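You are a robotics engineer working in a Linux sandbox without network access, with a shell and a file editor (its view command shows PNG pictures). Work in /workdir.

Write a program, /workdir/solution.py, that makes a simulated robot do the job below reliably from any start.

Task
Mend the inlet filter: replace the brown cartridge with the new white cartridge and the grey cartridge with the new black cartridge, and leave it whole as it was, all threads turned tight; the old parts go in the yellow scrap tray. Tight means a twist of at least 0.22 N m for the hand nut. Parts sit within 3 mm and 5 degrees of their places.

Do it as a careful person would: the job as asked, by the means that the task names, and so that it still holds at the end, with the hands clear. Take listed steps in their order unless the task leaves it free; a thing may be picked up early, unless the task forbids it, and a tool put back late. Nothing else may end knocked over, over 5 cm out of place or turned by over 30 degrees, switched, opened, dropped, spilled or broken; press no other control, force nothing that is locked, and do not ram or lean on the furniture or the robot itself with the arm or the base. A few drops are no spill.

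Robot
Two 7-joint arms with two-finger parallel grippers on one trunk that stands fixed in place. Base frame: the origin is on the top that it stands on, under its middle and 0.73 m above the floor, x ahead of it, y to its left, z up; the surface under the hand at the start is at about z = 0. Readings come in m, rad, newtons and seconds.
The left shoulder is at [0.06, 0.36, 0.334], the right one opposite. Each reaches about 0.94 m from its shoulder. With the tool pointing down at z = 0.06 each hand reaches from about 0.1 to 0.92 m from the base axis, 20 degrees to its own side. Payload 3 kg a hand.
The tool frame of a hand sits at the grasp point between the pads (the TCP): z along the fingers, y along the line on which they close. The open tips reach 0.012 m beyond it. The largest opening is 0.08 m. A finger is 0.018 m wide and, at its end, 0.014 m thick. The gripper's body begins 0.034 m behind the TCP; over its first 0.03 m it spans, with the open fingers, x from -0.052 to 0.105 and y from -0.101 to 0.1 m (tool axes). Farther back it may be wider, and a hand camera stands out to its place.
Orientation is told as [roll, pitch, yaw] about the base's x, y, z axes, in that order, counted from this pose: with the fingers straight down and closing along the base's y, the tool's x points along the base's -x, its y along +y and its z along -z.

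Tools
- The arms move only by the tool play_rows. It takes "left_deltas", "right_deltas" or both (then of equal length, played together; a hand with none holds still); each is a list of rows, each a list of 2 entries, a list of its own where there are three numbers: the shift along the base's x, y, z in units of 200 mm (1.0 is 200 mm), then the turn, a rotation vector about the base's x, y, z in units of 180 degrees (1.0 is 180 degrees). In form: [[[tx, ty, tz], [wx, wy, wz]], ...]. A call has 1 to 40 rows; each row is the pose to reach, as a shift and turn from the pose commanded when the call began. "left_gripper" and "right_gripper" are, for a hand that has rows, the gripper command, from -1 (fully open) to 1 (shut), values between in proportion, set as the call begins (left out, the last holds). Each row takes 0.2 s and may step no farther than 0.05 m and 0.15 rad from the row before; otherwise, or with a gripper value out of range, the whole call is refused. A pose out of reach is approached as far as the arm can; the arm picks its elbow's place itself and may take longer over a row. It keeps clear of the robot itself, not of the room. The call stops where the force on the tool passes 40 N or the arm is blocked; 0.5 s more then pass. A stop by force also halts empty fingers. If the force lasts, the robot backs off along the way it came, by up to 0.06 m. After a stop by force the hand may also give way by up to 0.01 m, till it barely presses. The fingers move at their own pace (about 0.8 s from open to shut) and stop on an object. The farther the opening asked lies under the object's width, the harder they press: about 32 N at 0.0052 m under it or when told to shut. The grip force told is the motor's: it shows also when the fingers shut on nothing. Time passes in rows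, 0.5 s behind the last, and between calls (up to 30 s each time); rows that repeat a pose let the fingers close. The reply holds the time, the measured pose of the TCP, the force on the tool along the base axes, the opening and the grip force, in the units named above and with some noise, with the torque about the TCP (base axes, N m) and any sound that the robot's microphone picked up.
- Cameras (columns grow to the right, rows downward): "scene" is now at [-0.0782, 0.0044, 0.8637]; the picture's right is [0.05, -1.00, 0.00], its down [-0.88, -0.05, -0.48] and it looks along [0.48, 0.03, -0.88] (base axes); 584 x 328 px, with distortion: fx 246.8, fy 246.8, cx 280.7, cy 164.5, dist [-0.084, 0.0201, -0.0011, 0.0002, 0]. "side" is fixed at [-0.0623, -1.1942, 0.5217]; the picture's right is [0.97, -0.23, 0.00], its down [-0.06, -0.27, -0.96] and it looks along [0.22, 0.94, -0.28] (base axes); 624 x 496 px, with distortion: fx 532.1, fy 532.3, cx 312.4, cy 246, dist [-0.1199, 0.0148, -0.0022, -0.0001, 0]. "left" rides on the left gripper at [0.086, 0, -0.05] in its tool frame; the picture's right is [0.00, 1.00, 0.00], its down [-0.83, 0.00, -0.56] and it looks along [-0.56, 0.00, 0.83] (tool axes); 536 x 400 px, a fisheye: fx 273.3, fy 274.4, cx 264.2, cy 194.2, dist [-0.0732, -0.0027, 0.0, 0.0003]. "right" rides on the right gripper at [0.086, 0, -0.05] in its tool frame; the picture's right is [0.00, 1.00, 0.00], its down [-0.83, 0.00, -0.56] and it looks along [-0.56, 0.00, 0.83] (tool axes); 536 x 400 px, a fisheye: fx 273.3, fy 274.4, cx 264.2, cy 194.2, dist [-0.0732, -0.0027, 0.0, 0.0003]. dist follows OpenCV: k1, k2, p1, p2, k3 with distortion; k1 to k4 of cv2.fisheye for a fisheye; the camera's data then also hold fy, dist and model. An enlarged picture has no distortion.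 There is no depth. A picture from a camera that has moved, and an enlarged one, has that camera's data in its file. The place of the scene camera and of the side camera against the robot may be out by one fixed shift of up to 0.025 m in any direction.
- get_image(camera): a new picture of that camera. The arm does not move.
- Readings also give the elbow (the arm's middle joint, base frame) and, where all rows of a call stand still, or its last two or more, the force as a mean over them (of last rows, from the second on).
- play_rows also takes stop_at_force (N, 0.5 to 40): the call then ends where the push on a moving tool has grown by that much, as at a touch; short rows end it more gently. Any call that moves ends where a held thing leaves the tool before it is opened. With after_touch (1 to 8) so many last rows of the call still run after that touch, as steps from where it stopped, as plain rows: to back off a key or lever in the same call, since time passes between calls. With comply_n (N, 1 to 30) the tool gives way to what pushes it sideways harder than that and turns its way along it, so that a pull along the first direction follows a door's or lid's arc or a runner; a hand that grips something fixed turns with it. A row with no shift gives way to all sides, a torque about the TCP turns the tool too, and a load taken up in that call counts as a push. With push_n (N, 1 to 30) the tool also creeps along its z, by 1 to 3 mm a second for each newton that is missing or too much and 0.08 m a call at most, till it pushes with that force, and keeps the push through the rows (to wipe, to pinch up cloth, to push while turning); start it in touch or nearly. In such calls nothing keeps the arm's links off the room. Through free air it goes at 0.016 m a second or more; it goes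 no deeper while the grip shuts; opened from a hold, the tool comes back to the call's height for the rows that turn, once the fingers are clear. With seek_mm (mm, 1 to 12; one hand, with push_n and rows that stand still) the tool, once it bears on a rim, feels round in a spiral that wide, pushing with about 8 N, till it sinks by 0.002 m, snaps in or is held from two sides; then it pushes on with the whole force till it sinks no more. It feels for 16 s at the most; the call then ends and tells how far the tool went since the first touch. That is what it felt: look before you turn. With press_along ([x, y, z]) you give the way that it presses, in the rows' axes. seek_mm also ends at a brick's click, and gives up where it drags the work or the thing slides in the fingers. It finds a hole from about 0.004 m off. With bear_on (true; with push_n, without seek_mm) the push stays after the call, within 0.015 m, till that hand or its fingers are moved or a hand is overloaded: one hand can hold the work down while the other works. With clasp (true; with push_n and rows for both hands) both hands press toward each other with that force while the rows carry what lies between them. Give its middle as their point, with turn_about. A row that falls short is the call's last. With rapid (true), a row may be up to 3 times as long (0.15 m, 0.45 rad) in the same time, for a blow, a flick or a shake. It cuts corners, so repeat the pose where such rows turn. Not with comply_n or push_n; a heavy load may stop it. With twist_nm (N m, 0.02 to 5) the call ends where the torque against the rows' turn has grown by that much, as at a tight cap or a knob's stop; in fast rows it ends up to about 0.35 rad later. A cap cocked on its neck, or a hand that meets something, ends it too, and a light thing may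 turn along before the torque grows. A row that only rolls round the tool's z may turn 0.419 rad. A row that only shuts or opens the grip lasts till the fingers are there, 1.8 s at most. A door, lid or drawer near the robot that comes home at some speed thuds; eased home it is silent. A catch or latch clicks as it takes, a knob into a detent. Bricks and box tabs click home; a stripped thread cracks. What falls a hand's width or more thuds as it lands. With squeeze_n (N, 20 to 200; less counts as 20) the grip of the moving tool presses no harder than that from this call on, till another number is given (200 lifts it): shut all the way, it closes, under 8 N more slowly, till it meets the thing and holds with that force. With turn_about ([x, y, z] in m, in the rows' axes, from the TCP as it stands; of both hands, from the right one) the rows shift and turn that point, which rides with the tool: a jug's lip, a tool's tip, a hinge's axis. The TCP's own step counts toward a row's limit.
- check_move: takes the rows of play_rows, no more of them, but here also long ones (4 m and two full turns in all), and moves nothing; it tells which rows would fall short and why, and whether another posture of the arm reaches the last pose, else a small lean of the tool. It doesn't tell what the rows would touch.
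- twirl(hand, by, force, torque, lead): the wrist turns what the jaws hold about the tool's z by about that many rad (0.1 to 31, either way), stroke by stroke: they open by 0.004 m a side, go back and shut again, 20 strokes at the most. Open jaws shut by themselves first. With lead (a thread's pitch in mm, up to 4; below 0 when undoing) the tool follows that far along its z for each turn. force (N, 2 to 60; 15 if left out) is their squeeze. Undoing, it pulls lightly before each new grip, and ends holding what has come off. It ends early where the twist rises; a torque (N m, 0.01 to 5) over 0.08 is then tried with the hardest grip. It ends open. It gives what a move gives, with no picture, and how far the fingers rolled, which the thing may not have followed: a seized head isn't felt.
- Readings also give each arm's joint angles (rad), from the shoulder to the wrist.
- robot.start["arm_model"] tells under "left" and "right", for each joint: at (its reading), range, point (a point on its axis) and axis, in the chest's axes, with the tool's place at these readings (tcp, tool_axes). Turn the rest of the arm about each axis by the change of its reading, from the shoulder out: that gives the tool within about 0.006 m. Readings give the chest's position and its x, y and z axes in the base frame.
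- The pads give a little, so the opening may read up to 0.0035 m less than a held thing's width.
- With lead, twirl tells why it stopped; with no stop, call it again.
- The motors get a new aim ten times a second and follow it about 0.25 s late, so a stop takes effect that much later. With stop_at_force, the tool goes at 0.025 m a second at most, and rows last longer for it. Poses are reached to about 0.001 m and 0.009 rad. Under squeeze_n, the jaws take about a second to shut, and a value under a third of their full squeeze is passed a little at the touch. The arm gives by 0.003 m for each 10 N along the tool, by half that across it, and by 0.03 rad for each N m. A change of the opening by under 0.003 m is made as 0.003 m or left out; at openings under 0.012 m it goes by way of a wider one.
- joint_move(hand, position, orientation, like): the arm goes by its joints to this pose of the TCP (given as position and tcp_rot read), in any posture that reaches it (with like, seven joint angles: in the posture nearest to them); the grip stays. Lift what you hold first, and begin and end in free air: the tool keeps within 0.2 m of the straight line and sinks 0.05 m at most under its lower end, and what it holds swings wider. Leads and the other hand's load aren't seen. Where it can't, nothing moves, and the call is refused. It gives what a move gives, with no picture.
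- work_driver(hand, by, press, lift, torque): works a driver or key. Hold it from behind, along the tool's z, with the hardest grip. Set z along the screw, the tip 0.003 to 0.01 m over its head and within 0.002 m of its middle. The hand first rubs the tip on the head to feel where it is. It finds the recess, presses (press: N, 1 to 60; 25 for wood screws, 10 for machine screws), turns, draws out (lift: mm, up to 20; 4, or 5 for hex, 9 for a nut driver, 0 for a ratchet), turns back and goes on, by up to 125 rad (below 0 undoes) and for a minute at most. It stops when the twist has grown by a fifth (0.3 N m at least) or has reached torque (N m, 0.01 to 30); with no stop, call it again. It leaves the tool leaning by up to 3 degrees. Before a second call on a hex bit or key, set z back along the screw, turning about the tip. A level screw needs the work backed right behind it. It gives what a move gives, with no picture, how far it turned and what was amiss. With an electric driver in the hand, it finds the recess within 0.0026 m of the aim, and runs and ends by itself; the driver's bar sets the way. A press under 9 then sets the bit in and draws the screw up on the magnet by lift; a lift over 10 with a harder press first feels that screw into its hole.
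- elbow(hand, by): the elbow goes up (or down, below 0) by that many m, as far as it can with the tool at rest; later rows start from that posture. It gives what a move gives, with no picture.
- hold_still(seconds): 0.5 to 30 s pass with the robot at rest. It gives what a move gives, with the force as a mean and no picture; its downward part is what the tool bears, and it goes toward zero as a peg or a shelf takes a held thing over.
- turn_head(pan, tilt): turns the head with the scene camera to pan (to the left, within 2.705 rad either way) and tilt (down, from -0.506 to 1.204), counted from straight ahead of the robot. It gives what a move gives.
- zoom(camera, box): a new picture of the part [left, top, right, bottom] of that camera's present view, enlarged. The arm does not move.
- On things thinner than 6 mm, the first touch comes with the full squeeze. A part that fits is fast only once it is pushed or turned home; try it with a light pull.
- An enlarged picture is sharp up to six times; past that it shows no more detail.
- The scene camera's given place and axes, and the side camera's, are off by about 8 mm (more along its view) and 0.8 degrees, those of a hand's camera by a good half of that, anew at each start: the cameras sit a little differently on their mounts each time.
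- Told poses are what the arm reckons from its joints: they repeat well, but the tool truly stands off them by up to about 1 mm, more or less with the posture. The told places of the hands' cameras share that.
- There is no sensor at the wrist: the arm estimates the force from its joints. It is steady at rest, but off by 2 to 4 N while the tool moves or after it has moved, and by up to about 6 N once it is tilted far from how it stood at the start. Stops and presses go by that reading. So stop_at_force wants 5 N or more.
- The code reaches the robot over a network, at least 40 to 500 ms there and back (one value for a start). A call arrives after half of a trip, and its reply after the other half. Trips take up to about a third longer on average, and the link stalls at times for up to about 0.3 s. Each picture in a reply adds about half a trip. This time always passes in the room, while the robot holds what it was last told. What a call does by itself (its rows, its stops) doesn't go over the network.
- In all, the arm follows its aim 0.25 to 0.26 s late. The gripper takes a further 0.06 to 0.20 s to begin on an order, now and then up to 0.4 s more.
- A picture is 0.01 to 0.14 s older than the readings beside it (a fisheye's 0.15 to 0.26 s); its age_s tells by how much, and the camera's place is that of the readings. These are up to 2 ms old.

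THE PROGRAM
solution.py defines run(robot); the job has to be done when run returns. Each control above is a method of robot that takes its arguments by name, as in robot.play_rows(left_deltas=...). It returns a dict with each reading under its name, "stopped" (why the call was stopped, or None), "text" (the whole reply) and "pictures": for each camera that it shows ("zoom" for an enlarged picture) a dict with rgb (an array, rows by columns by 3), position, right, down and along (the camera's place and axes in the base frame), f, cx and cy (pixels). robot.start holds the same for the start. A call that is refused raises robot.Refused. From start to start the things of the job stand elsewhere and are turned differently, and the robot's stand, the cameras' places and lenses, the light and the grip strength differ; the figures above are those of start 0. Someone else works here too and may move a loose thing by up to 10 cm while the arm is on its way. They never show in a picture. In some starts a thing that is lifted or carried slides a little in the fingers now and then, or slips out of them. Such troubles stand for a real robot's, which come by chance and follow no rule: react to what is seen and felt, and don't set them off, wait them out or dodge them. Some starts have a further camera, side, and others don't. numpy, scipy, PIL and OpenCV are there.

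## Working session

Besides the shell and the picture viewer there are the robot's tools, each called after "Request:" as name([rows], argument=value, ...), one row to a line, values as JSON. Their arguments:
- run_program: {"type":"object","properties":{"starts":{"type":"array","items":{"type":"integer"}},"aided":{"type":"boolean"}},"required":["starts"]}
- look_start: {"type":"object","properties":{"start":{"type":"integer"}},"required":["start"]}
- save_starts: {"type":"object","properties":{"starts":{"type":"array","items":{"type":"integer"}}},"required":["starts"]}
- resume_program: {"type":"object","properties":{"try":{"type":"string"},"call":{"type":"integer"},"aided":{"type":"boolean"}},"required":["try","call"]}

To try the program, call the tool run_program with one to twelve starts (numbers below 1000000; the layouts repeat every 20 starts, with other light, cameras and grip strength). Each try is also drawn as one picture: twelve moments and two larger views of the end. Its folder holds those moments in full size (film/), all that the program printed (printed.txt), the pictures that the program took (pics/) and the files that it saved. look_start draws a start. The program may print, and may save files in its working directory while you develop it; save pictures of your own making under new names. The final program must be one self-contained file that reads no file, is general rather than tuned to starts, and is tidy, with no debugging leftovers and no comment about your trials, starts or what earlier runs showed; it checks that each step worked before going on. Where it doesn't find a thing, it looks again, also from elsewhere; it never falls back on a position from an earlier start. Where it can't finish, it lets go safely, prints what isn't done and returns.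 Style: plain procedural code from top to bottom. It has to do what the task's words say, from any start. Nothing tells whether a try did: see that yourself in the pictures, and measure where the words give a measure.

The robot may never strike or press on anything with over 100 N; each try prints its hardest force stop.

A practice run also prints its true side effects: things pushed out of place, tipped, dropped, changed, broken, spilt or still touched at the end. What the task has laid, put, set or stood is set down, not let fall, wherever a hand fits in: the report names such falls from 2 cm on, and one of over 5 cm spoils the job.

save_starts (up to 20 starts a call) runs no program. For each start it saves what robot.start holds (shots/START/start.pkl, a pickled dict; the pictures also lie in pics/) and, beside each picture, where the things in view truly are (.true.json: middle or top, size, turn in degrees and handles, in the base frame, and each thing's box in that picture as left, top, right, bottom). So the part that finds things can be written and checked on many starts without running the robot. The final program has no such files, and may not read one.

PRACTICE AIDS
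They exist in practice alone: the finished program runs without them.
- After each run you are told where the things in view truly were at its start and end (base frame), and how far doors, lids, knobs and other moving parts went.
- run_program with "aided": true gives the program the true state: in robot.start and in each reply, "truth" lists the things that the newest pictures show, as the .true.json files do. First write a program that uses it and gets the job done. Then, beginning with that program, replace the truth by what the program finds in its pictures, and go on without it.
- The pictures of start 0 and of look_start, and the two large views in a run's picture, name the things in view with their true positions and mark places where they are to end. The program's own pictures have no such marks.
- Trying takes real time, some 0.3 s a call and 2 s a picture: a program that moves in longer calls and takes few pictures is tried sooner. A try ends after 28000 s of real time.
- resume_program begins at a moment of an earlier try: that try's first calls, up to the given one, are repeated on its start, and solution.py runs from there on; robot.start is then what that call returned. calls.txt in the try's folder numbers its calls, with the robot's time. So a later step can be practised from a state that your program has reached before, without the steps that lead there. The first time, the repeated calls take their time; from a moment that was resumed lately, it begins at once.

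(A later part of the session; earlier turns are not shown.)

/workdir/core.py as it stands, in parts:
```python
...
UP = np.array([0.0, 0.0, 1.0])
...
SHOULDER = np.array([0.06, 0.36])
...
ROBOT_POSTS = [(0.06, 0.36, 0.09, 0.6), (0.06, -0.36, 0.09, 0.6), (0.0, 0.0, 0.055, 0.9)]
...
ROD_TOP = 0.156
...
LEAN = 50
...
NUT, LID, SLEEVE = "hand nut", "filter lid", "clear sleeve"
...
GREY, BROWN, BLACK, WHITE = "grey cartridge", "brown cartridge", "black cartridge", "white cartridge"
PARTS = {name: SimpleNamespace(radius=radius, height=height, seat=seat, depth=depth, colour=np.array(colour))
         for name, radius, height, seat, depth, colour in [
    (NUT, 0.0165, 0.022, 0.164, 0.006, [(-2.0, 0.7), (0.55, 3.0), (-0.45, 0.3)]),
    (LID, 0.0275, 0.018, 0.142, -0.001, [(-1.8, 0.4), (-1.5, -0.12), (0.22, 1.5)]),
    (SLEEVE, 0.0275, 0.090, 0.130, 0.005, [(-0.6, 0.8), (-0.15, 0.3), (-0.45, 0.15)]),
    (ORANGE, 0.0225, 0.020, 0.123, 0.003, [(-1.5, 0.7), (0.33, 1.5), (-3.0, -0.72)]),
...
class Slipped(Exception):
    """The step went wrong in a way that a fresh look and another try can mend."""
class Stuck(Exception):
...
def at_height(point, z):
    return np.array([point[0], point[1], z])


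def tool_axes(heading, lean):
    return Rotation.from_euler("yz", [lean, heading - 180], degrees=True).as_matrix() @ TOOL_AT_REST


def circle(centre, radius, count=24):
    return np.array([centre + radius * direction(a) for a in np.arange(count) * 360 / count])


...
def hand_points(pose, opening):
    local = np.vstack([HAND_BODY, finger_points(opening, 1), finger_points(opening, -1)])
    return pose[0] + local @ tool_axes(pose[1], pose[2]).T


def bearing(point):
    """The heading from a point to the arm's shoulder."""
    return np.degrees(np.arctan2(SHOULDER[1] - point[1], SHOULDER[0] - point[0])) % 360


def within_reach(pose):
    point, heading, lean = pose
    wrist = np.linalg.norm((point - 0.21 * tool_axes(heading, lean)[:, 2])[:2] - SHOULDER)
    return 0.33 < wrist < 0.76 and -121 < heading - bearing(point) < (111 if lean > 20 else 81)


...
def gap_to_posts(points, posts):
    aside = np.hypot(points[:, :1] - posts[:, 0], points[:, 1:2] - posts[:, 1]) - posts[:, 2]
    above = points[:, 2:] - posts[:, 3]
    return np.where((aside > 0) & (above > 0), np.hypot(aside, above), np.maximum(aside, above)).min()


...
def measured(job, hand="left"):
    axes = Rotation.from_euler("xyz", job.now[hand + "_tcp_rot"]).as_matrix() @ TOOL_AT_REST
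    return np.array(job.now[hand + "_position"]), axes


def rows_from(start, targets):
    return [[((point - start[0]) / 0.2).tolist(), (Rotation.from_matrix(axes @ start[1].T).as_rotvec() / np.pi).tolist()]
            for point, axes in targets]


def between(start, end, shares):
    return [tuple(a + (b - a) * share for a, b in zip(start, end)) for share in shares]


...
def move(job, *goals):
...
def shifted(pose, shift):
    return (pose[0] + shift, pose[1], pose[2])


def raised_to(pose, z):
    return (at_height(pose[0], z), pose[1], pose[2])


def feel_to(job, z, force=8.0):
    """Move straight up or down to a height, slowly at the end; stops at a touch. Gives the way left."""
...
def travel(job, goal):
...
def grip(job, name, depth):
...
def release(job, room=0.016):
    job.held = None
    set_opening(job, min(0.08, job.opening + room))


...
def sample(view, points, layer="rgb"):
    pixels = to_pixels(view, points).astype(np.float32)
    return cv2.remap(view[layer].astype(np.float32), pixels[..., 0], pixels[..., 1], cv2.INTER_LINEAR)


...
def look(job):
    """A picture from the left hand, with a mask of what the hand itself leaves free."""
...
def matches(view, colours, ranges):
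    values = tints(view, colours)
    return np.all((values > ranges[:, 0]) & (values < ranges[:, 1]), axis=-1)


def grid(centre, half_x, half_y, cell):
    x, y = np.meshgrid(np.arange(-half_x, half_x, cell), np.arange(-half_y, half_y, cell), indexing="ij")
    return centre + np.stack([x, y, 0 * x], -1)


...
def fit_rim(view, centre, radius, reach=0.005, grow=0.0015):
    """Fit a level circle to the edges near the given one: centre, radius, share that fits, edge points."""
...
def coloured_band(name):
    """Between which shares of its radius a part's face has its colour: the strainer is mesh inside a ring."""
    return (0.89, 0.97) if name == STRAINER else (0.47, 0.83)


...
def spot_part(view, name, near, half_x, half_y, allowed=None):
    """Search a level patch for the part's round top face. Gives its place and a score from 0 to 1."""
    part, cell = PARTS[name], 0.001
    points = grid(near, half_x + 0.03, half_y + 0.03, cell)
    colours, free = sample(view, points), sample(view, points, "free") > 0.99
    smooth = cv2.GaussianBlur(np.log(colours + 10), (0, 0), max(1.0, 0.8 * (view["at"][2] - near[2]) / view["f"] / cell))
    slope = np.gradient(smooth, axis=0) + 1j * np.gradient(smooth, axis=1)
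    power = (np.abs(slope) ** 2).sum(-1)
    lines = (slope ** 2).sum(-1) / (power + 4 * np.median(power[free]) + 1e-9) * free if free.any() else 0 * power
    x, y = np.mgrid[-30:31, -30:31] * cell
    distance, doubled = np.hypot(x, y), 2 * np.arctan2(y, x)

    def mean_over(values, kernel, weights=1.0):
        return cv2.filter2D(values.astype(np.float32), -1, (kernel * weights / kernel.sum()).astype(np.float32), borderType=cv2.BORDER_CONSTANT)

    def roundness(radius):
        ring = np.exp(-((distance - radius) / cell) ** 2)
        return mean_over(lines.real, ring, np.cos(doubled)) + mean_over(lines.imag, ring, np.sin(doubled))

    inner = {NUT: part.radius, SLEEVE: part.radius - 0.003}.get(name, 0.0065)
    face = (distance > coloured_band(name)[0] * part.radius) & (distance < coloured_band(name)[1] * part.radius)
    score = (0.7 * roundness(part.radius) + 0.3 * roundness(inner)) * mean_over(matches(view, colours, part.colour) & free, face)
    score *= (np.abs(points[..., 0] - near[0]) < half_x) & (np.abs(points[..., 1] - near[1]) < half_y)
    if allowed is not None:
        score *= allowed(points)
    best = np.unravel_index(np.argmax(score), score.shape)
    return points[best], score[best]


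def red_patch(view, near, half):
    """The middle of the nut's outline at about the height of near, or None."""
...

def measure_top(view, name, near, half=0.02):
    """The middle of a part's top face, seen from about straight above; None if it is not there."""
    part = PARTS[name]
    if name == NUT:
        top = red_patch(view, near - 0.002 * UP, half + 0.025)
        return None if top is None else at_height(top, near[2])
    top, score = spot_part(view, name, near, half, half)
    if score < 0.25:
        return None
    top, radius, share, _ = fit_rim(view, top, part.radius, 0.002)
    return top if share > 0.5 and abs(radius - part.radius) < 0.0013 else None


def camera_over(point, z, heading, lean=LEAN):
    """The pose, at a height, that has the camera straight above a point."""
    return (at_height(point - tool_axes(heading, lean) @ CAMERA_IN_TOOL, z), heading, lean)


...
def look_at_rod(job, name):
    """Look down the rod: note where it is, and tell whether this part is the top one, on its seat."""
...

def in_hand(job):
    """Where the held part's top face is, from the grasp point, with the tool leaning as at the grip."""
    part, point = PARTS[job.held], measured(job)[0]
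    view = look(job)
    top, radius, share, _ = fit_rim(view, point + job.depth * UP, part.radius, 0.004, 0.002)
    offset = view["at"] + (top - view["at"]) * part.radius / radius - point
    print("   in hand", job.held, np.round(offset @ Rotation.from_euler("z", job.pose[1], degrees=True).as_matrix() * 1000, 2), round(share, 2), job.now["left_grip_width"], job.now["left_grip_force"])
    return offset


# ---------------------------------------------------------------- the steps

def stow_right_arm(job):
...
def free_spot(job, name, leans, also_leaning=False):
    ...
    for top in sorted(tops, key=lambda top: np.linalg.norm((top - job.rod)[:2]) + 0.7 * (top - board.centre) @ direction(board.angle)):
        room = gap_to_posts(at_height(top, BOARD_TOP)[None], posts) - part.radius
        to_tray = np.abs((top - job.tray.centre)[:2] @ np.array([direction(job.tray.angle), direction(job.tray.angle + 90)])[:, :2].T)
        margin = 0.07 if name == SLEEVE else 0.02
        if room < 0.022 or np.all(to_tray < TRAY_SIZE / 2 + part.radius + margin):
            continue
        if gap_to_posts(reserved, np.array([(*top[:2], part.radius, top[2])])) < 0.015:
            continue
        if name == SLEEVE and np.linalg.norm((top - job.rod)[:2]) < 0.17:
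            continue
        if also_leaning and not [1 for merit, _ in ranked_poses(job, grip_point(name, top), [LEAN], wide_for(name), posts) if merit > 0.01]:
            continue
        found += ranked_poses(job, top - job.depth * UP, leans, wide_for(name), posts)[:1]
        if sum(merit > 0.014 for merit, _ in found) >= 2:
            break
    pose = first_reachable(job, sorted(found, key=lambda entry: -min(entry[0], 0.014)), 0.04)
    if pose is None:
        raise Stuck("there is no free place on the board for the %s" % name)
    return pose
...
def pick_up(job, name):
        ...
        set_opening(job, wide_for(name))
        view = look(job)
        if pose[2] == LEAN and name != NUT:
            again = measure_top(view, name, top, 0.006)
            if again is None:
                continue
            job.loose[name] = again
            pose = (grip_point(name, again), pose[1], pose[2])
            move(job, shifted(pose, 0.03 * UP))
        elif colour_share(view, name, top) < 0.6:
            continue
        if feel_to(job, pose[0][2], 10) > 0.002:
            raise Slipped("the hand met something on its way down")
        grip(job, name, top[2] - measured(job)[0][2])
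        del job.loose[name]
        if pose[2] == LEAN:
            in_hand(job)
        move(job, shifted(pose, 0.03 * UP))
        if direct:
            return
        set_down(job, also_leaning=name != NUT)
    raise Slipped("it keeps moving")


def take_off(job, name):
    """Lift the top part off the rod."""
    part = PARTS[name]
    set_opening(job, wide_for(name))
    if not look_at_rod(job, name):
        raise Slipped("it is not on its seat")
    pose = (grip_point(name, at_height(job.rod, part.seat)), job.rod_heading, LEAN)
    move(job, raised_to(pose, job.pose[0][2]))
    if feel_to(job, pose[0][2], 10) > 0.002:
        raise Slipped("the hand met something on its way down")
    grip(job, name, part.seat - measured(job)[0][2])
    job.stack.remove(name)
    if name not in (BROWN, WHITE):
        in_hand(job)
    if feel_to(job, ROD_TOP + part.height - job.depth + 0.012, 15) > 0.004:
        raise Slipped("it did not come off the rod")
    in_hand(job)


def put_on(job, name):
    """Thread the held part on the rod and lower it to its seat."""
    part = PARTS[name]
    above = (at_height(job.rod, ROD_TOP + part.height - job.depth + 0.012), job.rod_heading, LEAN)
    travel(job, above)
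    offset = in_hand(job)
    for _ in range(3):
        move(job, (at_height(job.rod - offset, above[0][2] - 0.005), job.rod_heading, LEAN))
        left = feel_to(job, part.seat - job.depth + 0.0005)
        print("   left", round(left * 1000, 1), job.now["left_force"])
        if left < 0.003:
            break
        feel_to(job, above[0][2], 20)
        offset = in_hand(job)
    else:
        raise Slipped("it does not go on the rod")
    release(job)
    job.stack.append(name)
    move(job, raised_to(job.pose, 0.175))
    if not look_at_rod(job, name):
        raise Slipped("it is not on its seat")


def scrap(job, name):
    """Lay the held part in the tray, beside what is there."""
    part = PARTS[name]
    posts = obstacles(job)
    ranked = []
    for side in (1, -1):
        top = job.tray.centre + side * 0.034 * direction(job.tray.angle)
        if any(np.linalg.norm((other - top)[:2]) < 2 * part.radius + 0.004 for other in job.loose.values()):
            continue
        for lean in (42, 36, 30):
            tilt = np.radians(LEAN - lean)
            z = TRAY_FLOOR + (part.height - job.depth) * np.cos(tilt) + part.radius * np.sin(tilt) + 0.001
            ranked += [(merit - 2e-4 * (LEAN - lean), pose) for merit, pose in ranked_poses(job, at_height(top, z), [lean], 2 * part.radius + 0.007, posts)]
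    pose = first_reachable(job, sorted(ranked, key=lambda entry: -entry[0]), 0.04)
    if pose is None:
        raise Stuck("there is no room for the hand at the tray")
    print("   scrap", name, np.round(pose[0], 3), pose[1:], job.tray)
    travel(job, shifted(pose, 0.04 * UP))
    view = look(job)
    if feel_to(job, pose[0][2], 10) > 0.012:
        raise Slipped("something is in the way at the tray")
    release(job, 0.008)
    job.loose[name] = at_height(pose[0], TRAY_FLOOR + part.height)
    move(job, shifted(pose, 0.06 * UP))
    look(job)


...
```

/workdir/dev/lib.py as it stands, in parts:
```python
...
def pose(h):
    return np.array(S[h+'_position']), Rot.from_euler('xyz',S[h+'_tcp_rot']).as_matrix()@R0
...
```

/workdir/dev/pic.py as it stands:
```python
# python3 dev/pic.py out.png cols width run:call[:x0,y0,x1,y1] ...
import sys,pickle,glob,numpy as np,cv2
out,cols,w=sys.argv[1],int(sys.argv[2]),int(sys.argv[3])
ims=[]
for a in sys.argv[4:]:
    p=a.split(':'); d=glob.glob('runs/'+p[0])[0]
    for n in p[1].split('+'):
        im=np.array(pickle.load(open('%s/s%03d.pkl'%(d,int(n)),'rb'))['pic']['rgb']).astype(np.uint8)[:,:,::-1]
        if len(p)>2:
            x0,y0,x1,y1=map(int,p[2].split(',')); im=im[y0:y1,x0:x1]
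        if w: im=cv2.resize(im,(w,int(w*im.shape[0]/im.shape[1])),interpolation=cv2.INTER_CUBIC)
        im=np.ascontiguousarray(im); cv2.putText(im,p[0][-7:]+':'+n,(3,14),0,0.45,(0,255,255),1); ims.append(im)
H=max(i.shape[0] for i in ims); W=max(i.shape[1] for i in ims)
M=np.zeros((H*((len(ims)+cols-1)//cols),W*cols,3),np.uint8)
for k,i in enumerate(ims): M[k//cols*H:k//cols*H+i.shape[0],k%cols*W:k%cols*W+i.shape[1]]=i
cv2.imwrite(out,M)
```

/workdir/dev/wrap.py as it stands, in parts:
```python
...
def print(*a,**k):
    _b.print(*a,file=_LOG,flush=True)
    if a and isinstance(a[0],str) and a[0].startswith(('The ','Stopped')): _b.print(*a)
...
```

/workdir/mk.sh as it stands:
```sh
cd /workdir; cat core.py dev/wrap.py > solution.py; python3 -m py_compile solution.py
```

```bash
cd /workdir; sed -n '/STEP strainer disc rod/,$p' runs/011_start1/log.txt | cut -c1-230 | head -64; echo; sed -n '/STEP strainer disc rod/,$p' runs/011_start2/log.txt | cut -c1-260 | head -20
```

```text
STEP strainer disc rod 513.9
      #165 picture by locate
   pick strainer disc [0.3031 0.2988 0.027 ] (150, 50)
      #169 picture by pick_up
      #173 picture by in_hand
        true held [ 0.2  0.3 -7.9] tilt 0
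   in hand strainer disc [-0.15 -0.3  -3.7 ] 0.83 0.044 32.7
      #176 picture by in_hand
        true held [ 0.6  0.5 -8.2] tilt 0
   in hand strainer disc [ 0.25 -0.36 -3.36] 0.65 0.044 33.0
   left 0.0 [-0.9, 0.7, 1.0]
      #182 picture by look_at_rod
        true strainer disc [323.  25.  97.   0.] was [322.  25. 175.   0.]
   rod strainer disc [322.7  24.3 155. ] 5.16 0.65 top [ 0.7 -0.2] 22.87 0.81 0.96
STEP orange cartridge rod 547.8
      #185 picture by locate
   pick orange cartridge [0.2286 0.2732 0.029 ] (150, 50)
      #189 picture by pick_up
      #193 picture by in_hand
        true held [ 1.1  0.2 -6.7] tilt 0
   in hand orange cartridge [-0.04 -0.29  3.24] 0.89 0.0437 34.1
      #196 picture by in_hand
        true held [ 0.9  0.3 -6.3] tilt 0
   in hand orange cartridge [ 0.55 -0.22  3.07] 0.82 0.0437 33.6
      #198 stop in play<feel_to<put_on<transfer<run: stopped in row 7 (left hand): the force on the tool changed by as much as was asked; the commanded pose now li [0.3234, 0.023, 0.1577] [-1.2, -0.6, 6.1] 0.0437
   left 37.3 [-1.2, -0.6, 6.1]
      #200 picture by in_hand
        true held [ 0.9  0.5 -6.6] tilt 1
   in hand orange cartridge [ 0.47 -0.37  2.99] 0.82 0.0437 33.7
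   left 0.0 [-1.4, 0.4, 0.6]
      #206 picture by look_at_rod
        true orange cartridge [322.  25. 113.   0.] was [322.  24. 178.   1.]
   rod orange cartridge [322.1  24.6 155. ] 4.83 0.66 top [-0.2  0.2] 22.33 0.73 1.0
STEP clear sleeve rod 586.2
      #209 picture by locate
   pick clear sleeve [ 0.2282 -0.2267  0.097 ] (140, 50)
      #213 picture by pick_up
      #217 picture by in_hand
        true held [ -0.3   0.3 -39.9] tilt 0
   in hand clear sleeve [-0.34 -0.29  5.1 ] 0.83 0.0532 35.0
      #220 picture by in_hand
        true held [  0.4   0.1 -39.6] tilt 0
   in hand clear sleeve [-2.53 -0.29  1.14] 0.4 0.0532 35.1
      #222 stop in play<feel_to<put_on<transfer<run: stopped in row 11 (left hand): the force on the tool changed by as much as was asked; the commanded pose now l [0.3212, 0.0267, 0.2072] [-0.2, -1.0, 0.5] 0.0532
   left 81.9 [-0.2, -1.0, 0.5]
      #224 picture by in_hand
        true held [ -0.1   0.7 -39.8] tilt 0
   in hand clear sleeve [-3.3  -0.88 -0.97] 0.3 0.0532 35.0
      #226 stop in play<feel_to<put_on<transfer<run: stopped in row 10 (left hand): the force on the tool changed by as much as was asked; the commanded pose now l [0.3201, 0.0276, 0.2074] [-1.9, 0.4, 2.9] 0.0532
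   left 82.1 [-1.9, 0.4, 2.9]
      #228 picture by in_hand
        true held [  1.    0.2 -40. ] tilt 0
   in hand clear sleeve [-2.89 -1.37 -1.05] 0.29 0.0532 34.6
      #230 stop in play<feel_to<put_on<transfer<run: stopped in row 10 (left hand): the force on the tool changed by as much as was asked; the commanded pose now l [0.32, 0.0267, 0.2076] [-2.5, -1.0, 2.0] 0.0532
   left 82.3 [-2.5, -1.0, 2.0]
      #232 picture by in_hand
        true held [ -0.2  -0.  -40. ] tilt 0
   in hand clear sleeve [-3.46 -1.22 -1.75] 0.29 0.0532 34.8
The clear sleeve: it does not go on the rod. Trying again.
   park clear sleeve [0.228 0.173 0.097] (130, np.float64(50.0))
      #235 picture by in_hand
        true held [  0.3   0.5 -39.1] tilt 0
   in hand clear sleeve [-0.31 -0.43  4.88] 0.52 0.0532 35.1
      #242 picture by look_at_rod

STEP strainer disc rod 579.3
      #183 picture by locate
      #184 left hand would fall short: row 12, 13, 14, 15, 16, 17, 18, 19, 20, 21, 22, 23, 24 (row 12: the arm would meet the robot's body; short by 0.005 m and 0.0 rad; another posture of the arm reaches the la
      #185 left hand would fall short: row 11, 12, 13, 14, 15, 16, 17, 18, 19, 20, 21, 22, 23, 24 (row 11: the arm would meet the robot's body; short by 0.006 m and 0.052 rad; no clear posture reaches the last p
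      #186 left hand would fall short: row 12, 13, 14, 15, 16, 17, 18, 19, 20, 21, 22, 23, 24 (row 12: the arm would meet the robot's body; short by 0.004 m and 0.07 rad; no clear posture reaches the last pose f
Stopped: there is no room for the hand at the strainer disc. Not done: strainer disc to the rod; orange cartridge to the rod; clear sleeve to the rod; filter lid to the rod; hand nut to the rod.
cpu 8.748666727
```

```bash
cd /workdir && sed -n '/#242/,$p' runs/011_start1/log.txt | cut -c1-150 | head -14; python3 dev/pic.py v/a.png 3 0 011_start1:209+213+220+245+249+235
```

```text
      #242 picture by look_at_rod
        true clear sleeve [228. 173.  57.   0.] was [227. 173.  82.   0.]
   rod clear sleeve [323.   24.5 155. ] 5.43 0.82 top [-0.4  2.6] 26.67 0.41 0.21
      #245 picture by locate
   moved? clear sleeve [0.229 0.173 0.102] 0.51
      #247 picture by locate
   pick clear sleeve [0.2289 0.1715 0.097 ] (130, 50)
      #251 picture by pick_up
      #254 picture by locate
   pick clear sleeve [0.2293 0.1716 0.097 ] (130, 50)
      #258 picture by pick_up
      #261 picture by locate
   pick clear sleeve [0.2295 0.1717 0.097 ] (130, 50)
      #265 picture by pick_upTraceback (most recent call last):
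  File "/workdir/dev/pic.py", line 8, in <module>
    im=np.array(pickle.load(open('%s/s%03d.pkl'%(d,int(n)),'rb'))['pic']['rgb']).astype(np.uint8)[:,:,::-1]
                            ~~~~^^^^^^^^^^^^^^^^^^^^^^^^^^^^^^^^
FileNotFoundError: [Errno 2] No such file or directory: 'runs/011_start1/s249.pkl'
```

View /workdir/v/a.png

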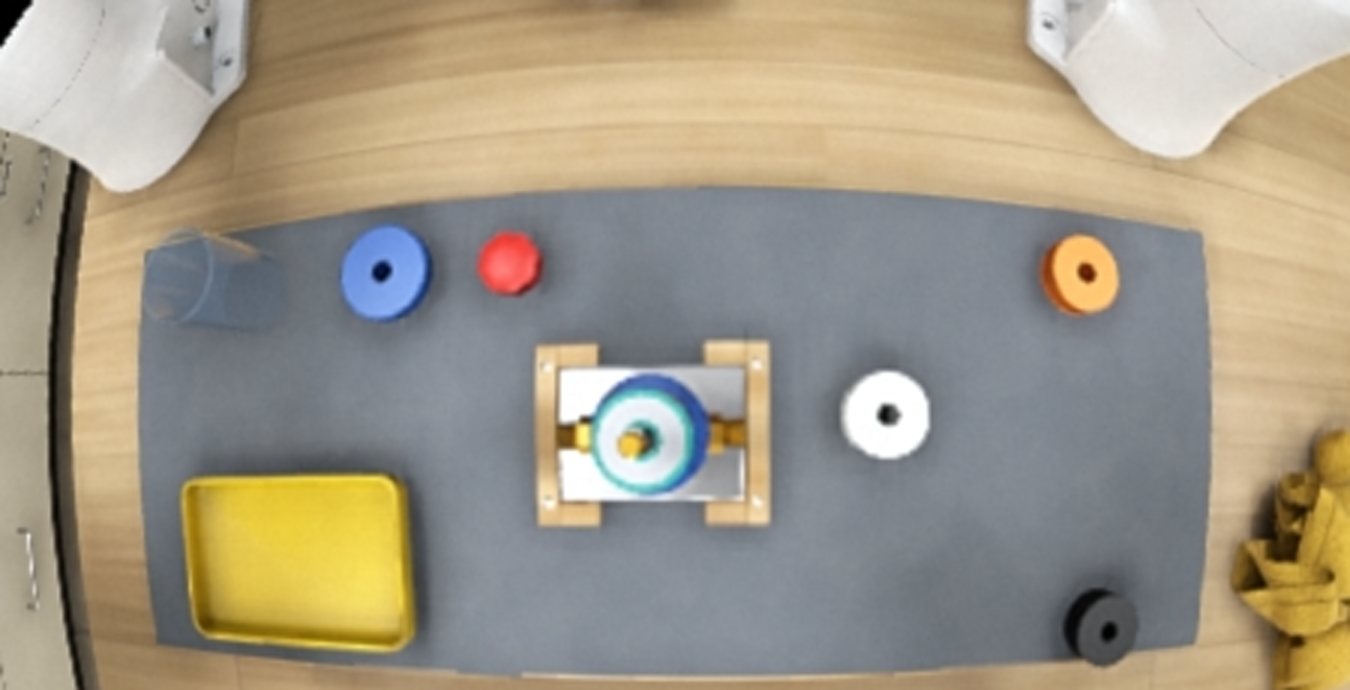

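```bash
cd /workdir && python3 dev/pic.py v/a.png 3 500 011_start1:209+213+220+245+247+251:150,160,380,390
```

```text
(no output)
```

View /workdir/v/a.png

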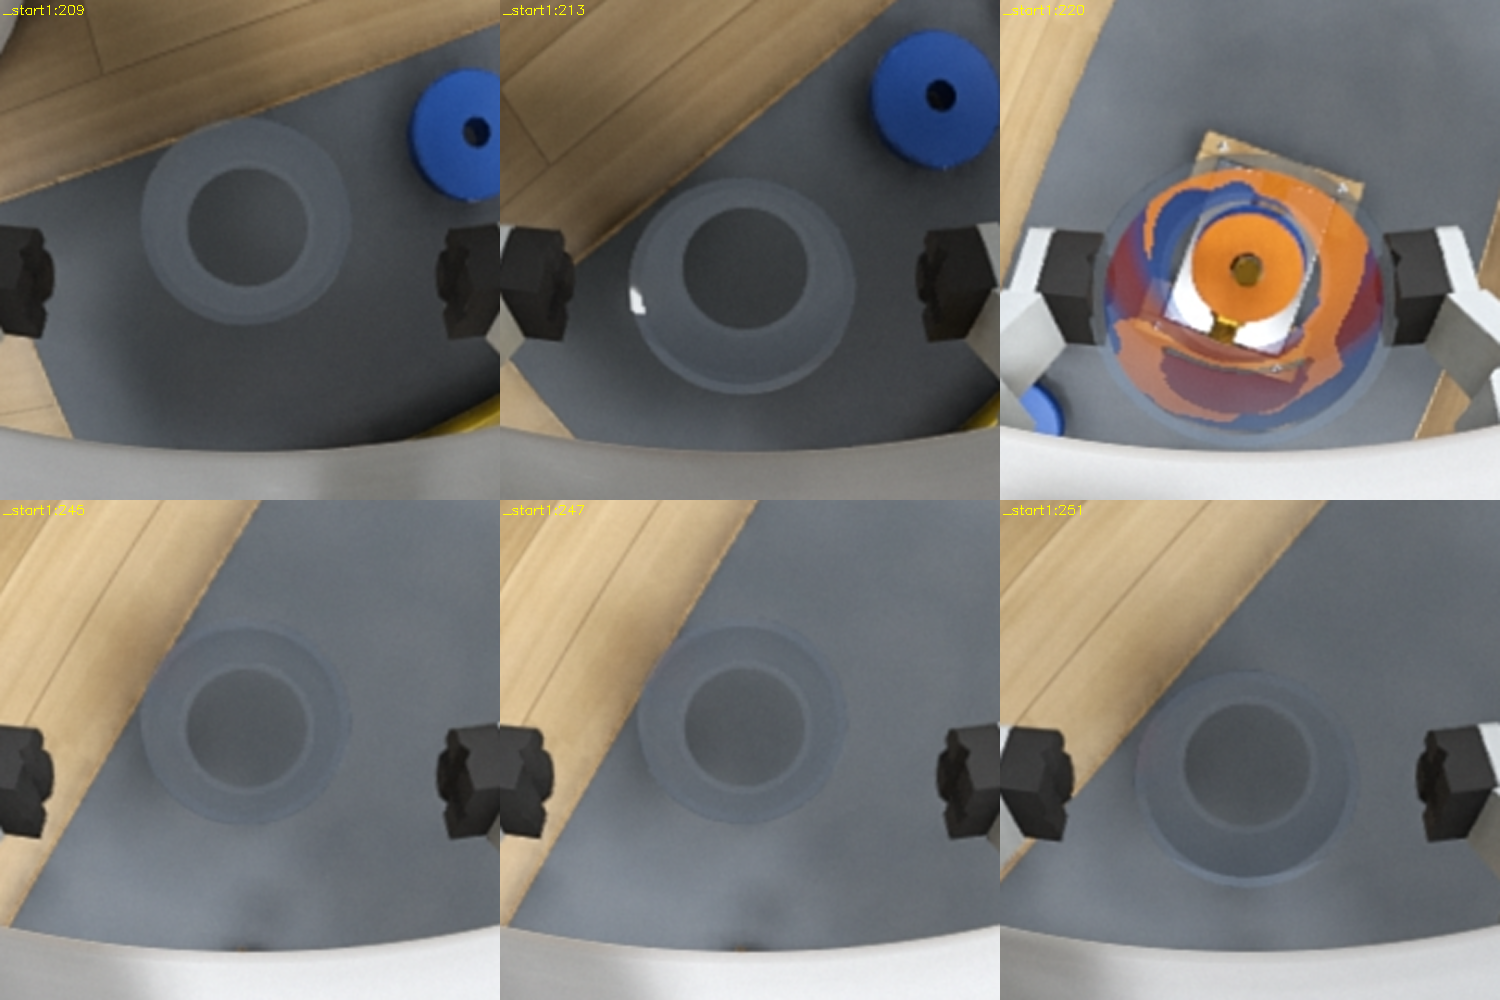

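```bash
cd /workdir && python3 - <<'E'
s=open('core.py').read()
old=s[s.index("def measure_top("):s.index("def camera_over(")]
s=s.replace(old,'''def clearest_circle(name):
    """Radius, and depth under the top face, of the edge that shows best from above."""
    part = PARTS[name]
    return (part.radius - 0.003, part.height) if name == SLEEVE else (part.radius, 0.0)


def measure_top(view, name, near, half=0.02):
    """The middle of a part's top face, seen from about straight above; None if it is not there."""
    if name == NUT:
        top = red_patch(view, near - 0.002 * UP, half + 0.025)
        return None if top is None else at_height(top, near[2])
    top, score = spot_part(view, name, near, half, half)
    if score < 0.25:
        return None
    radius, drop = clearest_circle(name)
    centre, found, share, _ = fit_rim(view, top - drop * UP, radius, 0.002)
    return centre + drop * UP if share > 0.5 and abs(found - radius) < 0.0013 else None


''')
old=s[s.index("def in_hand("):s.index("# ---------------------------------------------------------------- the steps")]
s=s.replace(old,'''def in_hand(job):
    """Where the held part's axis is from the grasp point, with the tool leaning as at the grip."""
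    radius, drop = clearest_circle(job.held)
    point = measured(job)[0]
    centre, found, share, _ = fit_rim(look(job), point + (job.depth - drop) * UP, radius, 0.004, 0.0015)
    offset = (centre - point) * [1, 1, 0] @ Rotation.from_euler("z", job.pose[1], degrees=True).as_matrix()
    print("   in hand", job.held, np.round(offset[:2] * 1000, 2), round((found - radius) * 1000, 2), round(share, 2), job.now["left_grip_width"], job.now["left_grip_force"])
    return offset


''')
old=s[s.index("def put_on("):s.index("def scrap(")]
s=s.replace(old,'''def put_on(job, name):
    """Thread the held part on the rod and lower it to its seat."""
    part = PARTS[name]
    above = (at_height(job.rod, ROD_TOP + part.height - job.depth + 0.012), job.rod_heading, LEAN)
    offset = in_hand(job) if name == SLEEVE else None
    travel(job, above)
    offset = in_hand(job) if offset is None else offset
    aim = job.rod - Rotation.from_euler("z", job.rod_heading, degrees=True).apply(offset)
    z = above[0][2] - 0.005
    for nudge in [np.zeros(3)] * 2 + list(circle(np.zeros(3), 0.0007, 4)):
        move(job, (at_height(aim + nudge, z), job.rod_heading, LEAN))
        left = feel_to(job, part.seat - job.depth + 0.0005)
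        print("   left", round(left * 1000, 1), job.now["left_force"])
        if left < 0.002:
            break
        z = job.pose[0][2] + 0.004
    else:
        feel_to(job, above[0][2], 20)
        raise Slipped("it does not go on the rod")
    release(job)
    job.stack.append(name)
    move(job, raised_to(job.pose, 0.175))
    if not look_at_rod(job, name):
        raise Slipped("it is not on its seat")


''')
s=s.replace('''        if pose[2] == LEAN:
            in_hand(job)
        move(job, shifted(pose, 0.03 * UP))''','''        move(job, shifted(pose, 0.03 * UP))''')
s=s.replace('''    if name not in (BROWN, WHITE):
        in_hand(job)
''','')
s=s.replace('''        raise Slipped("it did not come off the rod")
    in_hand(job)
''','''        raise Slipped("it did not come off the rod")
''')
s=s.replace('''        if name == SLEEVE and np.linalg.norm((top - job.rod)[:2]) < 0.17:
            continue
''','''        if name == SLEEVE and np.linalg.norm((top - job.rod)[:2]) < 0.17 or gap_to_posts(top[None], np.array(ROBOT_POSTS)) < 0.13:
            continue
''')
old=s[s.index("    inner = {NUT: part.radius"):s.index("    score *= (np.abs(points[..., 0] - near[0])")]
s=s.replace(old,'''    face = (distance > coloured_band(name)[0] * part.radius) & (distance < coloured_band(name)[1] * part.radius)
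    inner = {NUT: part.radius, SLEEVE: part.radius}.get(name, 0.0065)
    score = (0.7 * roundness(radius) + 0.3 * roundness(inner)) * mean_over(matches(view, colours, part.colour) & free, face)
''')
s=s.replace('''    points = grid(near, half_x + 0.03, half_y + 0.03, cell)
    colours, free = sample(view, points), sample(view, points, "free") > 0.99
''','''    radius, drop = clearest_circle(name)
    points = grid(near, half_x + 0.03, half_y + 0.03, cell)
    colours, free = sample(view, points - drop * UP), sample(view, points - drop * UP, "free") > 0.99
''')
open('core.py','w').write(s)
E
sh mk.sh
```

```text
(no output)
```

Request:
run_program(starts=[1,2], aided=true)

```text
start 1: the program ran to its end; ended at 293 s after 50 calls; force stops 0; side effects: wf sleeve is still touched; picture: runs/012_start1/film.png
truly, at the start (base frame, m): white cartridge middle [0.312, 0.15, 0.023], turned 66.0 degrees; black cartridge middle [0.437, 0.294, 0.023], turned -30.0 degrees; strainer disc middle [0.322, 0.025, 0.097], turned -90.0 degrees; orange cartridge middle [0.322, 0.025, 0.113], turned -90.0 degrees; clear sleeve middle [0.322, 0.025, 0.085], turned -90.0 degrees; filter lid middle [0.322, 0.025, 0.133], turned -90.0 degrees; hand nut middle [0.322, 0.025, 0.153], turned -90.0 degrees; brown cartridge middle [0.322, 0.025, 0.057], turned -90.0 degrees; grey cartridge middle [0.322, 0.025, 0.079], turned -90.0 degrees; scrap tray top [0.392, -0.195, 0.016], turned -90.0 degrees; filter leaflet middle [0.59, 0.027, 0.133], turned -91.0 degrees; small yellow t-shirt middle [0.407, 0.529, 0.028], its own corners (two of the hem, then the upper outer ends) [[0.344, 0.547, 0.002], [0.373, 0.46, 0.002], [0.403, 0.433, 0.001], [0.363, 0.611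, 0.001]], the middle of its top edge [0.507, 0.508, 0.002], 20% lying open; filter head middle [0.322, 0.025, 0.084], turned -90.0 degrees; yellow scrap tray middle [0.392, -0.195, 0.023], turned -90.0 degrees
truly, at the end (base frame, m): white cartridge middle [0.312, 0.15, 0.023], turned 66.0 degrees; black cartridge middle [0.437, 0.294, 0.023], turned -30.0 degrees; strainer disc middle [0.322, 0.025, 0.097], turned -89.0 degrees; orange cartridge middle [0.323, 0.025, 0.113], turned -89.0 degrees; clear sleeve middle [0.322, 0.026, 0.213], turned -89.0 degrees; filter lid middle [0.228, -0.127, 0.021], turned -59.0 degrees; hand nut middle [0.228, -0.052, 0.023], turned -145.0 degrees; brown cartridge middle [0.322, 0.025, 0.057], turned -90.0 degrees; grey cartridge middle [0.322, 0.025, 0.079], turned -89.0 degrees; scrap tray top [0.392, -0.195, 0.016], turned -90.0 degrees; filter head middle [0.322, 0.025, 0.084], turned -90.0 degrees; grey work board middle [0.322, 0.025, 0.011], turned -90.0 degrees; filter leaflet middle [0.59, 0.027, 0.133], turned -91.0 degrees; yellow scrap tray middle [0.392, -0.195, 0.023], turned -90.0 degrees
truly, parts that move: teal gift box inner wall turns from 90 (shut) to 0 (open) degrees: -0 at the start, -0 to -0 on the way, -0 at the end
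Stopped: there is no free place on the board for the clear sleeve. Not done: clear sleeve to the board; orange cartridge to the board; strainer disc to the board; grey cartridge to the tray; brown cartridge to the tray; white cartridge to the rod; black cartridge to the rod; strainer disc to the rod; orange cartridge to the rod; clear sleeve to the rod; filter lid to the rod; hand nut to the rod.

start 2: the program ran to its end; ended at 306 s after 49 calls; force stops 0; side effects: wf sleeve is still touched; picture: runs/012_start2/film.png
truly, at the start (base frame, m): white cartridge middle [0.41, 0.274, 0.023], turned 36.0 degrees; black cartridge middle [0.313, 0.285, 0.023], turned 103.0 degrees; strainer disc middle [0.272, -0.025, 0.097], turned -90.0 degrees; orange cartridge middle [0.272, -0.025, 0.113], turned -90.0 degrees; clear sleeve middle [0.272, -0.025, 0.085], turned -90.0 degrees; filter lid middle [0.272, -0.025, 0.133], turned -90.0 degrees; hand nut middle [0.272, -0.025, 0.153], turned -90.0 degrees; brown cartridge middle [0.272, -0.025, 0.057], turned -90.0 degrees; grey cartridge middle [0.272, -0.025, 0.079], turned -90.0 degrees; scrap tray top [0.342, -0.245, 0.016], turned -90.0 degrees; filter leaflet middle [0.544, -0.006, 0.133], turned -90.0 degrees; yellow scrap tray middle [0.342, -0.245, 0.023], turned -90.0 degrees; blue handkerchief middle [0.801, 0.353, 0.071], its own corners [[0.741, 0.231, 0.071], [0.918, 0.29, 0.071], [0.86, 0.469, 0.071], [0.683, 0.41, 0.071]], 100% lying open; small yellow t-shirt middle [0.357, 0.479, 0.028], its own corners (two of the hem, then the upper outer ends) [[0.294, 0.497, 0.002], [0.323, 0.41, 0.002], [0.353, 0.383, 0.001], [0.313, 0.561, 0.001]], the middle of its top edge [0.457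, 0.458, 0.002], 20% lying open
truly, at the end (base frame, m): white cartridge middle [0.41, 0.274, 0.023], turned 36.0 degrees; black cartridge middle [0.313, 0.285, 0.023], turned 103.0 degrees; strainer disc middle [0.272, -0.025, 0.097], turned -88.0 degrees; orange cartridge middle [0.273, -0.025, 0.113], turned -84.0 degrees; clear sleeve middle [0.272, -0.025, 0.213], turned -84.0 degrees; filter lid middle [0.172, 0.113, 0.021], turned -37.0 degrees; hand nut middle [0.168, -0.087, 0.023], turned -141.0 degrees; brown cartridge middle [0.272, -0.025, 0.057], turned -90.0 degrees; grey cartridge middle [0.273, -0.025, 0.079], turned -88.0 degrees; scrap tray top [0.342, -0.245, 0.016], turned -90.0 degrees; filter head middle [0.272, -0.025, 0.084], turned -90.0 degrees; grey work board middle [0.272, -0.025, 0.011], turned -90.0 degrees; filter leaflet middle [0.544, -0.006, 0.133], turned -90.0 degrees; yellow scrap tray middle [0.342, -0.245, 0.023], turned -90.0 degrees
Stopped: there is no free place on the board for the clear sleeve. Not done: clear sleeve to the board; orange cartridge to the board; strainer disc to the board; grey cartridge to the tray; brown cartridge to the tray; white cartridge to the rod; black cartridge to the rod; strainer disc to the rod; orange cartridge to the rod; clear sleeve to the rod; filter lid to the rod; hand nut to the rod.
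```

```bash
cd /workdir && cat core.py > solution.py && cat >> solution.py <<'E'

def run(robot):
    import pickle
    job = SimpleNamespace(robot=robot, now=robot.start, mount=np.zeros(6), grey=None, board=None, leaflet=None, rod=None,
                          tray=None, loose={}, stack=[], held=None, opening=0.08, depth=0.0, grip_lean=0, rod_heading=100)
    job.aim = measured(job)
    job.pose = (job.aim[0], 180 + np.degrees(job.now["left_tcp_rot"][2]), 0)
    stow_right_arm(job)
    travel(job,(np.array([0.33,0.0,0.25]),110,50))
    rng=np.random.default_rng(1); out=[]
    while len(out)<900:
        p=np.array([rng.uniform(0.08,0.5),rng.uniform(-0.45,0.42),0.03]); lean=rng.choice([50,50,50,0,-33]); h=rng.uniform(-40,320)
        if not -135<h-bearing(p)<135: continue
        if gap_to_posts(hand_points((p,h,lean),0.07),np.array(ROBOT_POSTS))<-0.01: continue
        goals=[(at_height(p,0.22),h,lean),(p,h,lean)]
        poses,start=[],job.pose
        for goal in goals:
            poses+=between(start,goal,np.arange(1,9)/8); start=goal
        t=robot.check_move(left_deltas=rows_from(job.aim,[(q[0],tool_axes(q[1],q[2])) for q in poses]))['text']
        out.append((p,h,lean,t))
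    pickle.dump(out,open('probe.pkl','wb'))
E
```

```text
(no output)
```

Request:
run_program(starts=[0], aided=true)

```text
start 0: the program ran to its end; ended at 129 s after 903 calls; force stops 0; side effects: none; picture: runs/013_start0/film.png
truly, at the start (base frame, m): white cartridge middle [0.449, -0.009, 0.023], turned -8.0 degrees; black cartridge middle [0.403, 0.244, 0.023], turned -107.0 degrees; strainer disc middle [0.322, -0.025, 0.097], turned -90.0 degrees; orange cartridge middle [0.322, -0.025, 0.113], turned -90.0 degrees; clear sleeve middle [0.322, -0.025, 0.085], turned -90.0 degrees; filter lid middle [0.322, -0.025, 0.133], turned -90.0 degrees; hand nut middle [0.322, -0.025, 0.153], turned -90.0 degrees; brown cartridge middle [0.322, -0.025, 0.057], turned -90.0 degrees; grey cartridge middle [0.322, -0.025, 0.079], turned -90.0 degrees; scrap tray top [0.392, -0.245, 0.016], turned -90.0 degrees; filter leaflet middle [0.594, -0.015, 0.133], turned -89.0 degrees; yellow scrap tray middle [0.392, -0.245, 0.023], turned -90.0 degrees
truly, at the end (base frame, m): white cartridge middle [0.449, -0.009, 0.023], turned -8.0 degrees; black cartridge middle [0.403, 0.244, 0.023], turned -107.0 degrees; strainer disc middle [0.322, -0.025, 0.097], turned -90.0 degrees; orange cartridge middle [0.322, -0.025, 0.113], turned -90.0 degrees; clear sleeve middle [0.322, -0.025, 0.085], turned -90.0 degrees; filter lid middle [0.322, -0.025, 0.133], turned -90.0 degrees; hand nut middle [0.322, -0.025, 0.153], turned -90.0 degrees; brown cartridge middle [0.322, -0.025, 0.057], turned -90.0 degrees; grey cartridge middle [0.322, -0.025, 0.079], turned -90.0 degrees; scrap tray top [0.392, -0.245, 0.016], turned -90.0 degrees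; filter head middle [0.322, -0.025, 0.084], turned -90.0 degrees; grey work board middle [0.322, -0.025, 0.011], turned -90.0 degrees; filter leaflet middle [0.594, -0.015, 0.133], turned -89.0 degrees; yellow scrap tray middle [0.392, -0.245, 0.023], turned -90.0 degrees
```

```bash
cd /workdir && cat > dev/t5.py <<'E'
import sys,pickle,re; sys.path.insert(0,'.')
from core import *
import collections
out=pickle.load(open('runs/013_start0/probe.pkl','rb'))
R=[]
for p,h,lean,t in out:
    why='ok' if 'short' not in t else re.search(r'\(row \d+: ([^;]*)',t).group(1)
    row=0 if why=='ok' else int(re.search(r'\(row (\d+)',t).group(1))
    pts=hand_points((p,h,lean),0.07)
    g=[gap_to_posts(pts,np.array([q])) for q in ROBOT_POSTS]
    wr=np.linalg.norm((p-0.21*tool_axes(h,lean)[:,2])[:2]-SHOULDER)
    R.append((why,row,lean,h-bearing(p),wr,g,p,h,within_reach((p,h,lean))))
print(collections.Counter((r[0][:40],int(r[2]),bool(r[8])) for r in R))
for r in sorted([r for r in R if r[0]!='ok' and r[8] and r[2]>=0],key=lambda r:(r[0],r[2],-min(r[5])))[:400]:
    if min(r[5])>0.03 or 'body' not in r[0]: print(r[0][:32],r[1],r[2],'rel',round(r[3]),'wr %.2f'%r[4],np.round(r[5],3),np.round(r[6][:2],2),round(r[7]))
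ok=[r for r in R if r[2]<0]
print('neg lean ok rel',sorted(round(r[3]) for r in ok if r[0]=='ok')[::6])
print('neg lean bad',sorted((round(r[3]),round(r[4],2),r[0][:14]) for r in ok if r[0]!='ok' and min(r[5])>0.05))
for lo in (0,0.01,0.02,0.03,0.04,0.06): 
    s=[r for r in R if r[8] and r[2]>=0 and lo<min(r[5])<lo+0.01]; print(lo,len(s),sum(r[0]!='ok' for r in s))
E
python3 dev/t5.py | cut -c1-900
```

```text
Counter({('ok', 50, True): 289, ('ok', 50, False): 104, ('the arm is stretched', 50, False): 91, ('ok', -33, True): 83, ('ok', 0, True): 82, ('ok', -33, False): 71, ('ok', 0, False): 57, ('joint 4 at its end (1 is at the shoulder', 50, False): 15, ("the arm would meet the robot's body", 0, False): 13, ("the arm would meet the robot's body", -33, False): 11, ('the arm is stretched', -33, False): 11, ('the arm would meet the other arm', 50, True): 11, ("the arm would meet the robot's body", 50, False): 10, ('the arm would meet the other arm', 50, False): 10, ('joint 2, 4 at its end (1 is at the shoul', 0, False): 7, ('the arm would meet the other arm', 0, True): 7, ('joint 4 at its end (1 is at the shoulder', -33, False): 7, ('the arm is stretched', 0, False): 6, ('joint 2, 4 at its end (1 is at the shoul', -33, False): 5, ('the arm would meet the other arm', -33, False): 3, ('joint 4 at i
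joint 5, 6 at its end (1 is at t 8 50 rel 110 wr 0.39 [0.192 0.706 0.472] [0.47 0.4 ] 296
the arm would meet the other arm 8 0 rel 7 wr 0.54 [0.344 0.034 0.052] [ 0.11 -0.18] 102
the arm would meet the other arm 7 0 rel -17 wr 0.57 [0.37  0.023 0.094] [ 0.11 -0.2 ] 78
the arm would meet the other arm 8 0 rel 74 wr 0.63 [0.427 0.012 0.172] [ 0.2  -0.26] 177
the arm would meet the other arm 8 0 rel 61 wr 0.54 [0.343 0.012 0.091] [ 0.17 -0.17] 162
the arm would meet the other arm 7 0 rel 52 wr 0.55 [0.352 0.001 0.078] [ 0.15 -0.18] 152
the arm would meet the other arm 7 0 rel -59 wr 0.63 [ 0.426 -0.001  0.135] [ 0.16 -0.26] 40
the arm would meet the other arm 7 0 rel -43 wr 0.66 [ 0.471 -0.002  0.173] [ 0.19 -0.28] 59
the arm would meet the other arm 7 50 rel -64 wr 0.73 [0.477 0.012 0.246] [ 0.35 -0.22] 52
the arm would meet the other arm 5 50 rel -73 wr 0.54 [0.293 0.01  0.022] [ 0.19 -0.09] 34
the arm would meet the other arm 4 50 rel -112 wr 0.51 [0.319 0.008 0.036] [ 0.19 -0.17] -8
the arm would meet the other arm 5 50 rel -71 wr 0.58 [0.33  0.004 0.03 ] [ 0.15 -0.14] 29
the arm would meet the other arm 7 50 rel -57 wr 0.54 [0.271 0.003 0.029] [ 0.21 -0.05] 53
the arm would meet the other arm 7 50 rel -73 wr 0.56 [ 0.308 -0.002  0.078] [ 0.26 -0.09] 41
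the arm would meet the other arm 5 50 rel -95 wr 0.47 [ 0.256  0.063 -0.003] [ 0.16 -0.09] 8
the arm would meet the other arm 8 50 rel -25 wr 0.74 [ 0.473 -0.004  0.191] [ 0.23 -0.21] 82
the arm would meet the other arm 7 50 rel -60 wr 0.56 [ 0.293 -0.005  0.062] [ 0.24 -0.06] 53
the arm would meet the other arm 8 50 rel -77 wr 0.61 [ 0.374 -0.006  0.155] [ 0.32 -0.13] 41
the arm would meet the other arm 8 50 rel -21 wr 0.57 [ 0.293 -0.006  0.018] [ 0.16 -0.04] 83
neg lean ok rel [-134, -123, -112, -102, -94, -88, -79, -74, -68, -58, -56, -47, -41, -34, -24, -15, -6, 2, 20, 37, 57, 80, 94, 99, 108, 121]
neg lean bad [(-128, np.float64(0.89), 'the arm is str'), (-125, np.float64(0.91), 'the arm is str'), (-124, np.float64(0.85), 'the arm is str'), (-115, np.float64(0.91), 'the arm is str'), (-110, np.float64(0.92), 'the arm is str'), (-105, np.float64(0.91), 'the arm is str'), (-70, np.float64(0.8), 'the arm is str'), (-41, np.float64(0.21), 'the arm would '), (-34, np.float64(0.22), 'joint 4 at its'), (11, np.float64(0.23), 'joint 4 at its'), (28, np.float64(0.25), 'the arm would '), (29, np.float64(0.23), 'joint 4 at its'), (47, np.float64(0.79), 'the arm is str'), (52, np.float64(0.23), 'joint 2, 4 at '), (72, np.float64(0.84), 'the arm is str'), (99, np.float64(0.87), 'the arm is str'), (116, np.float64(0.81), 'joint 7 at its'), (120, np.float64(0.54), 'the arm would ')]
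0 10 4
0.01 16 5
0.02 3 1
0.03 9 1
0.04 10 0
0.06 13 0
```

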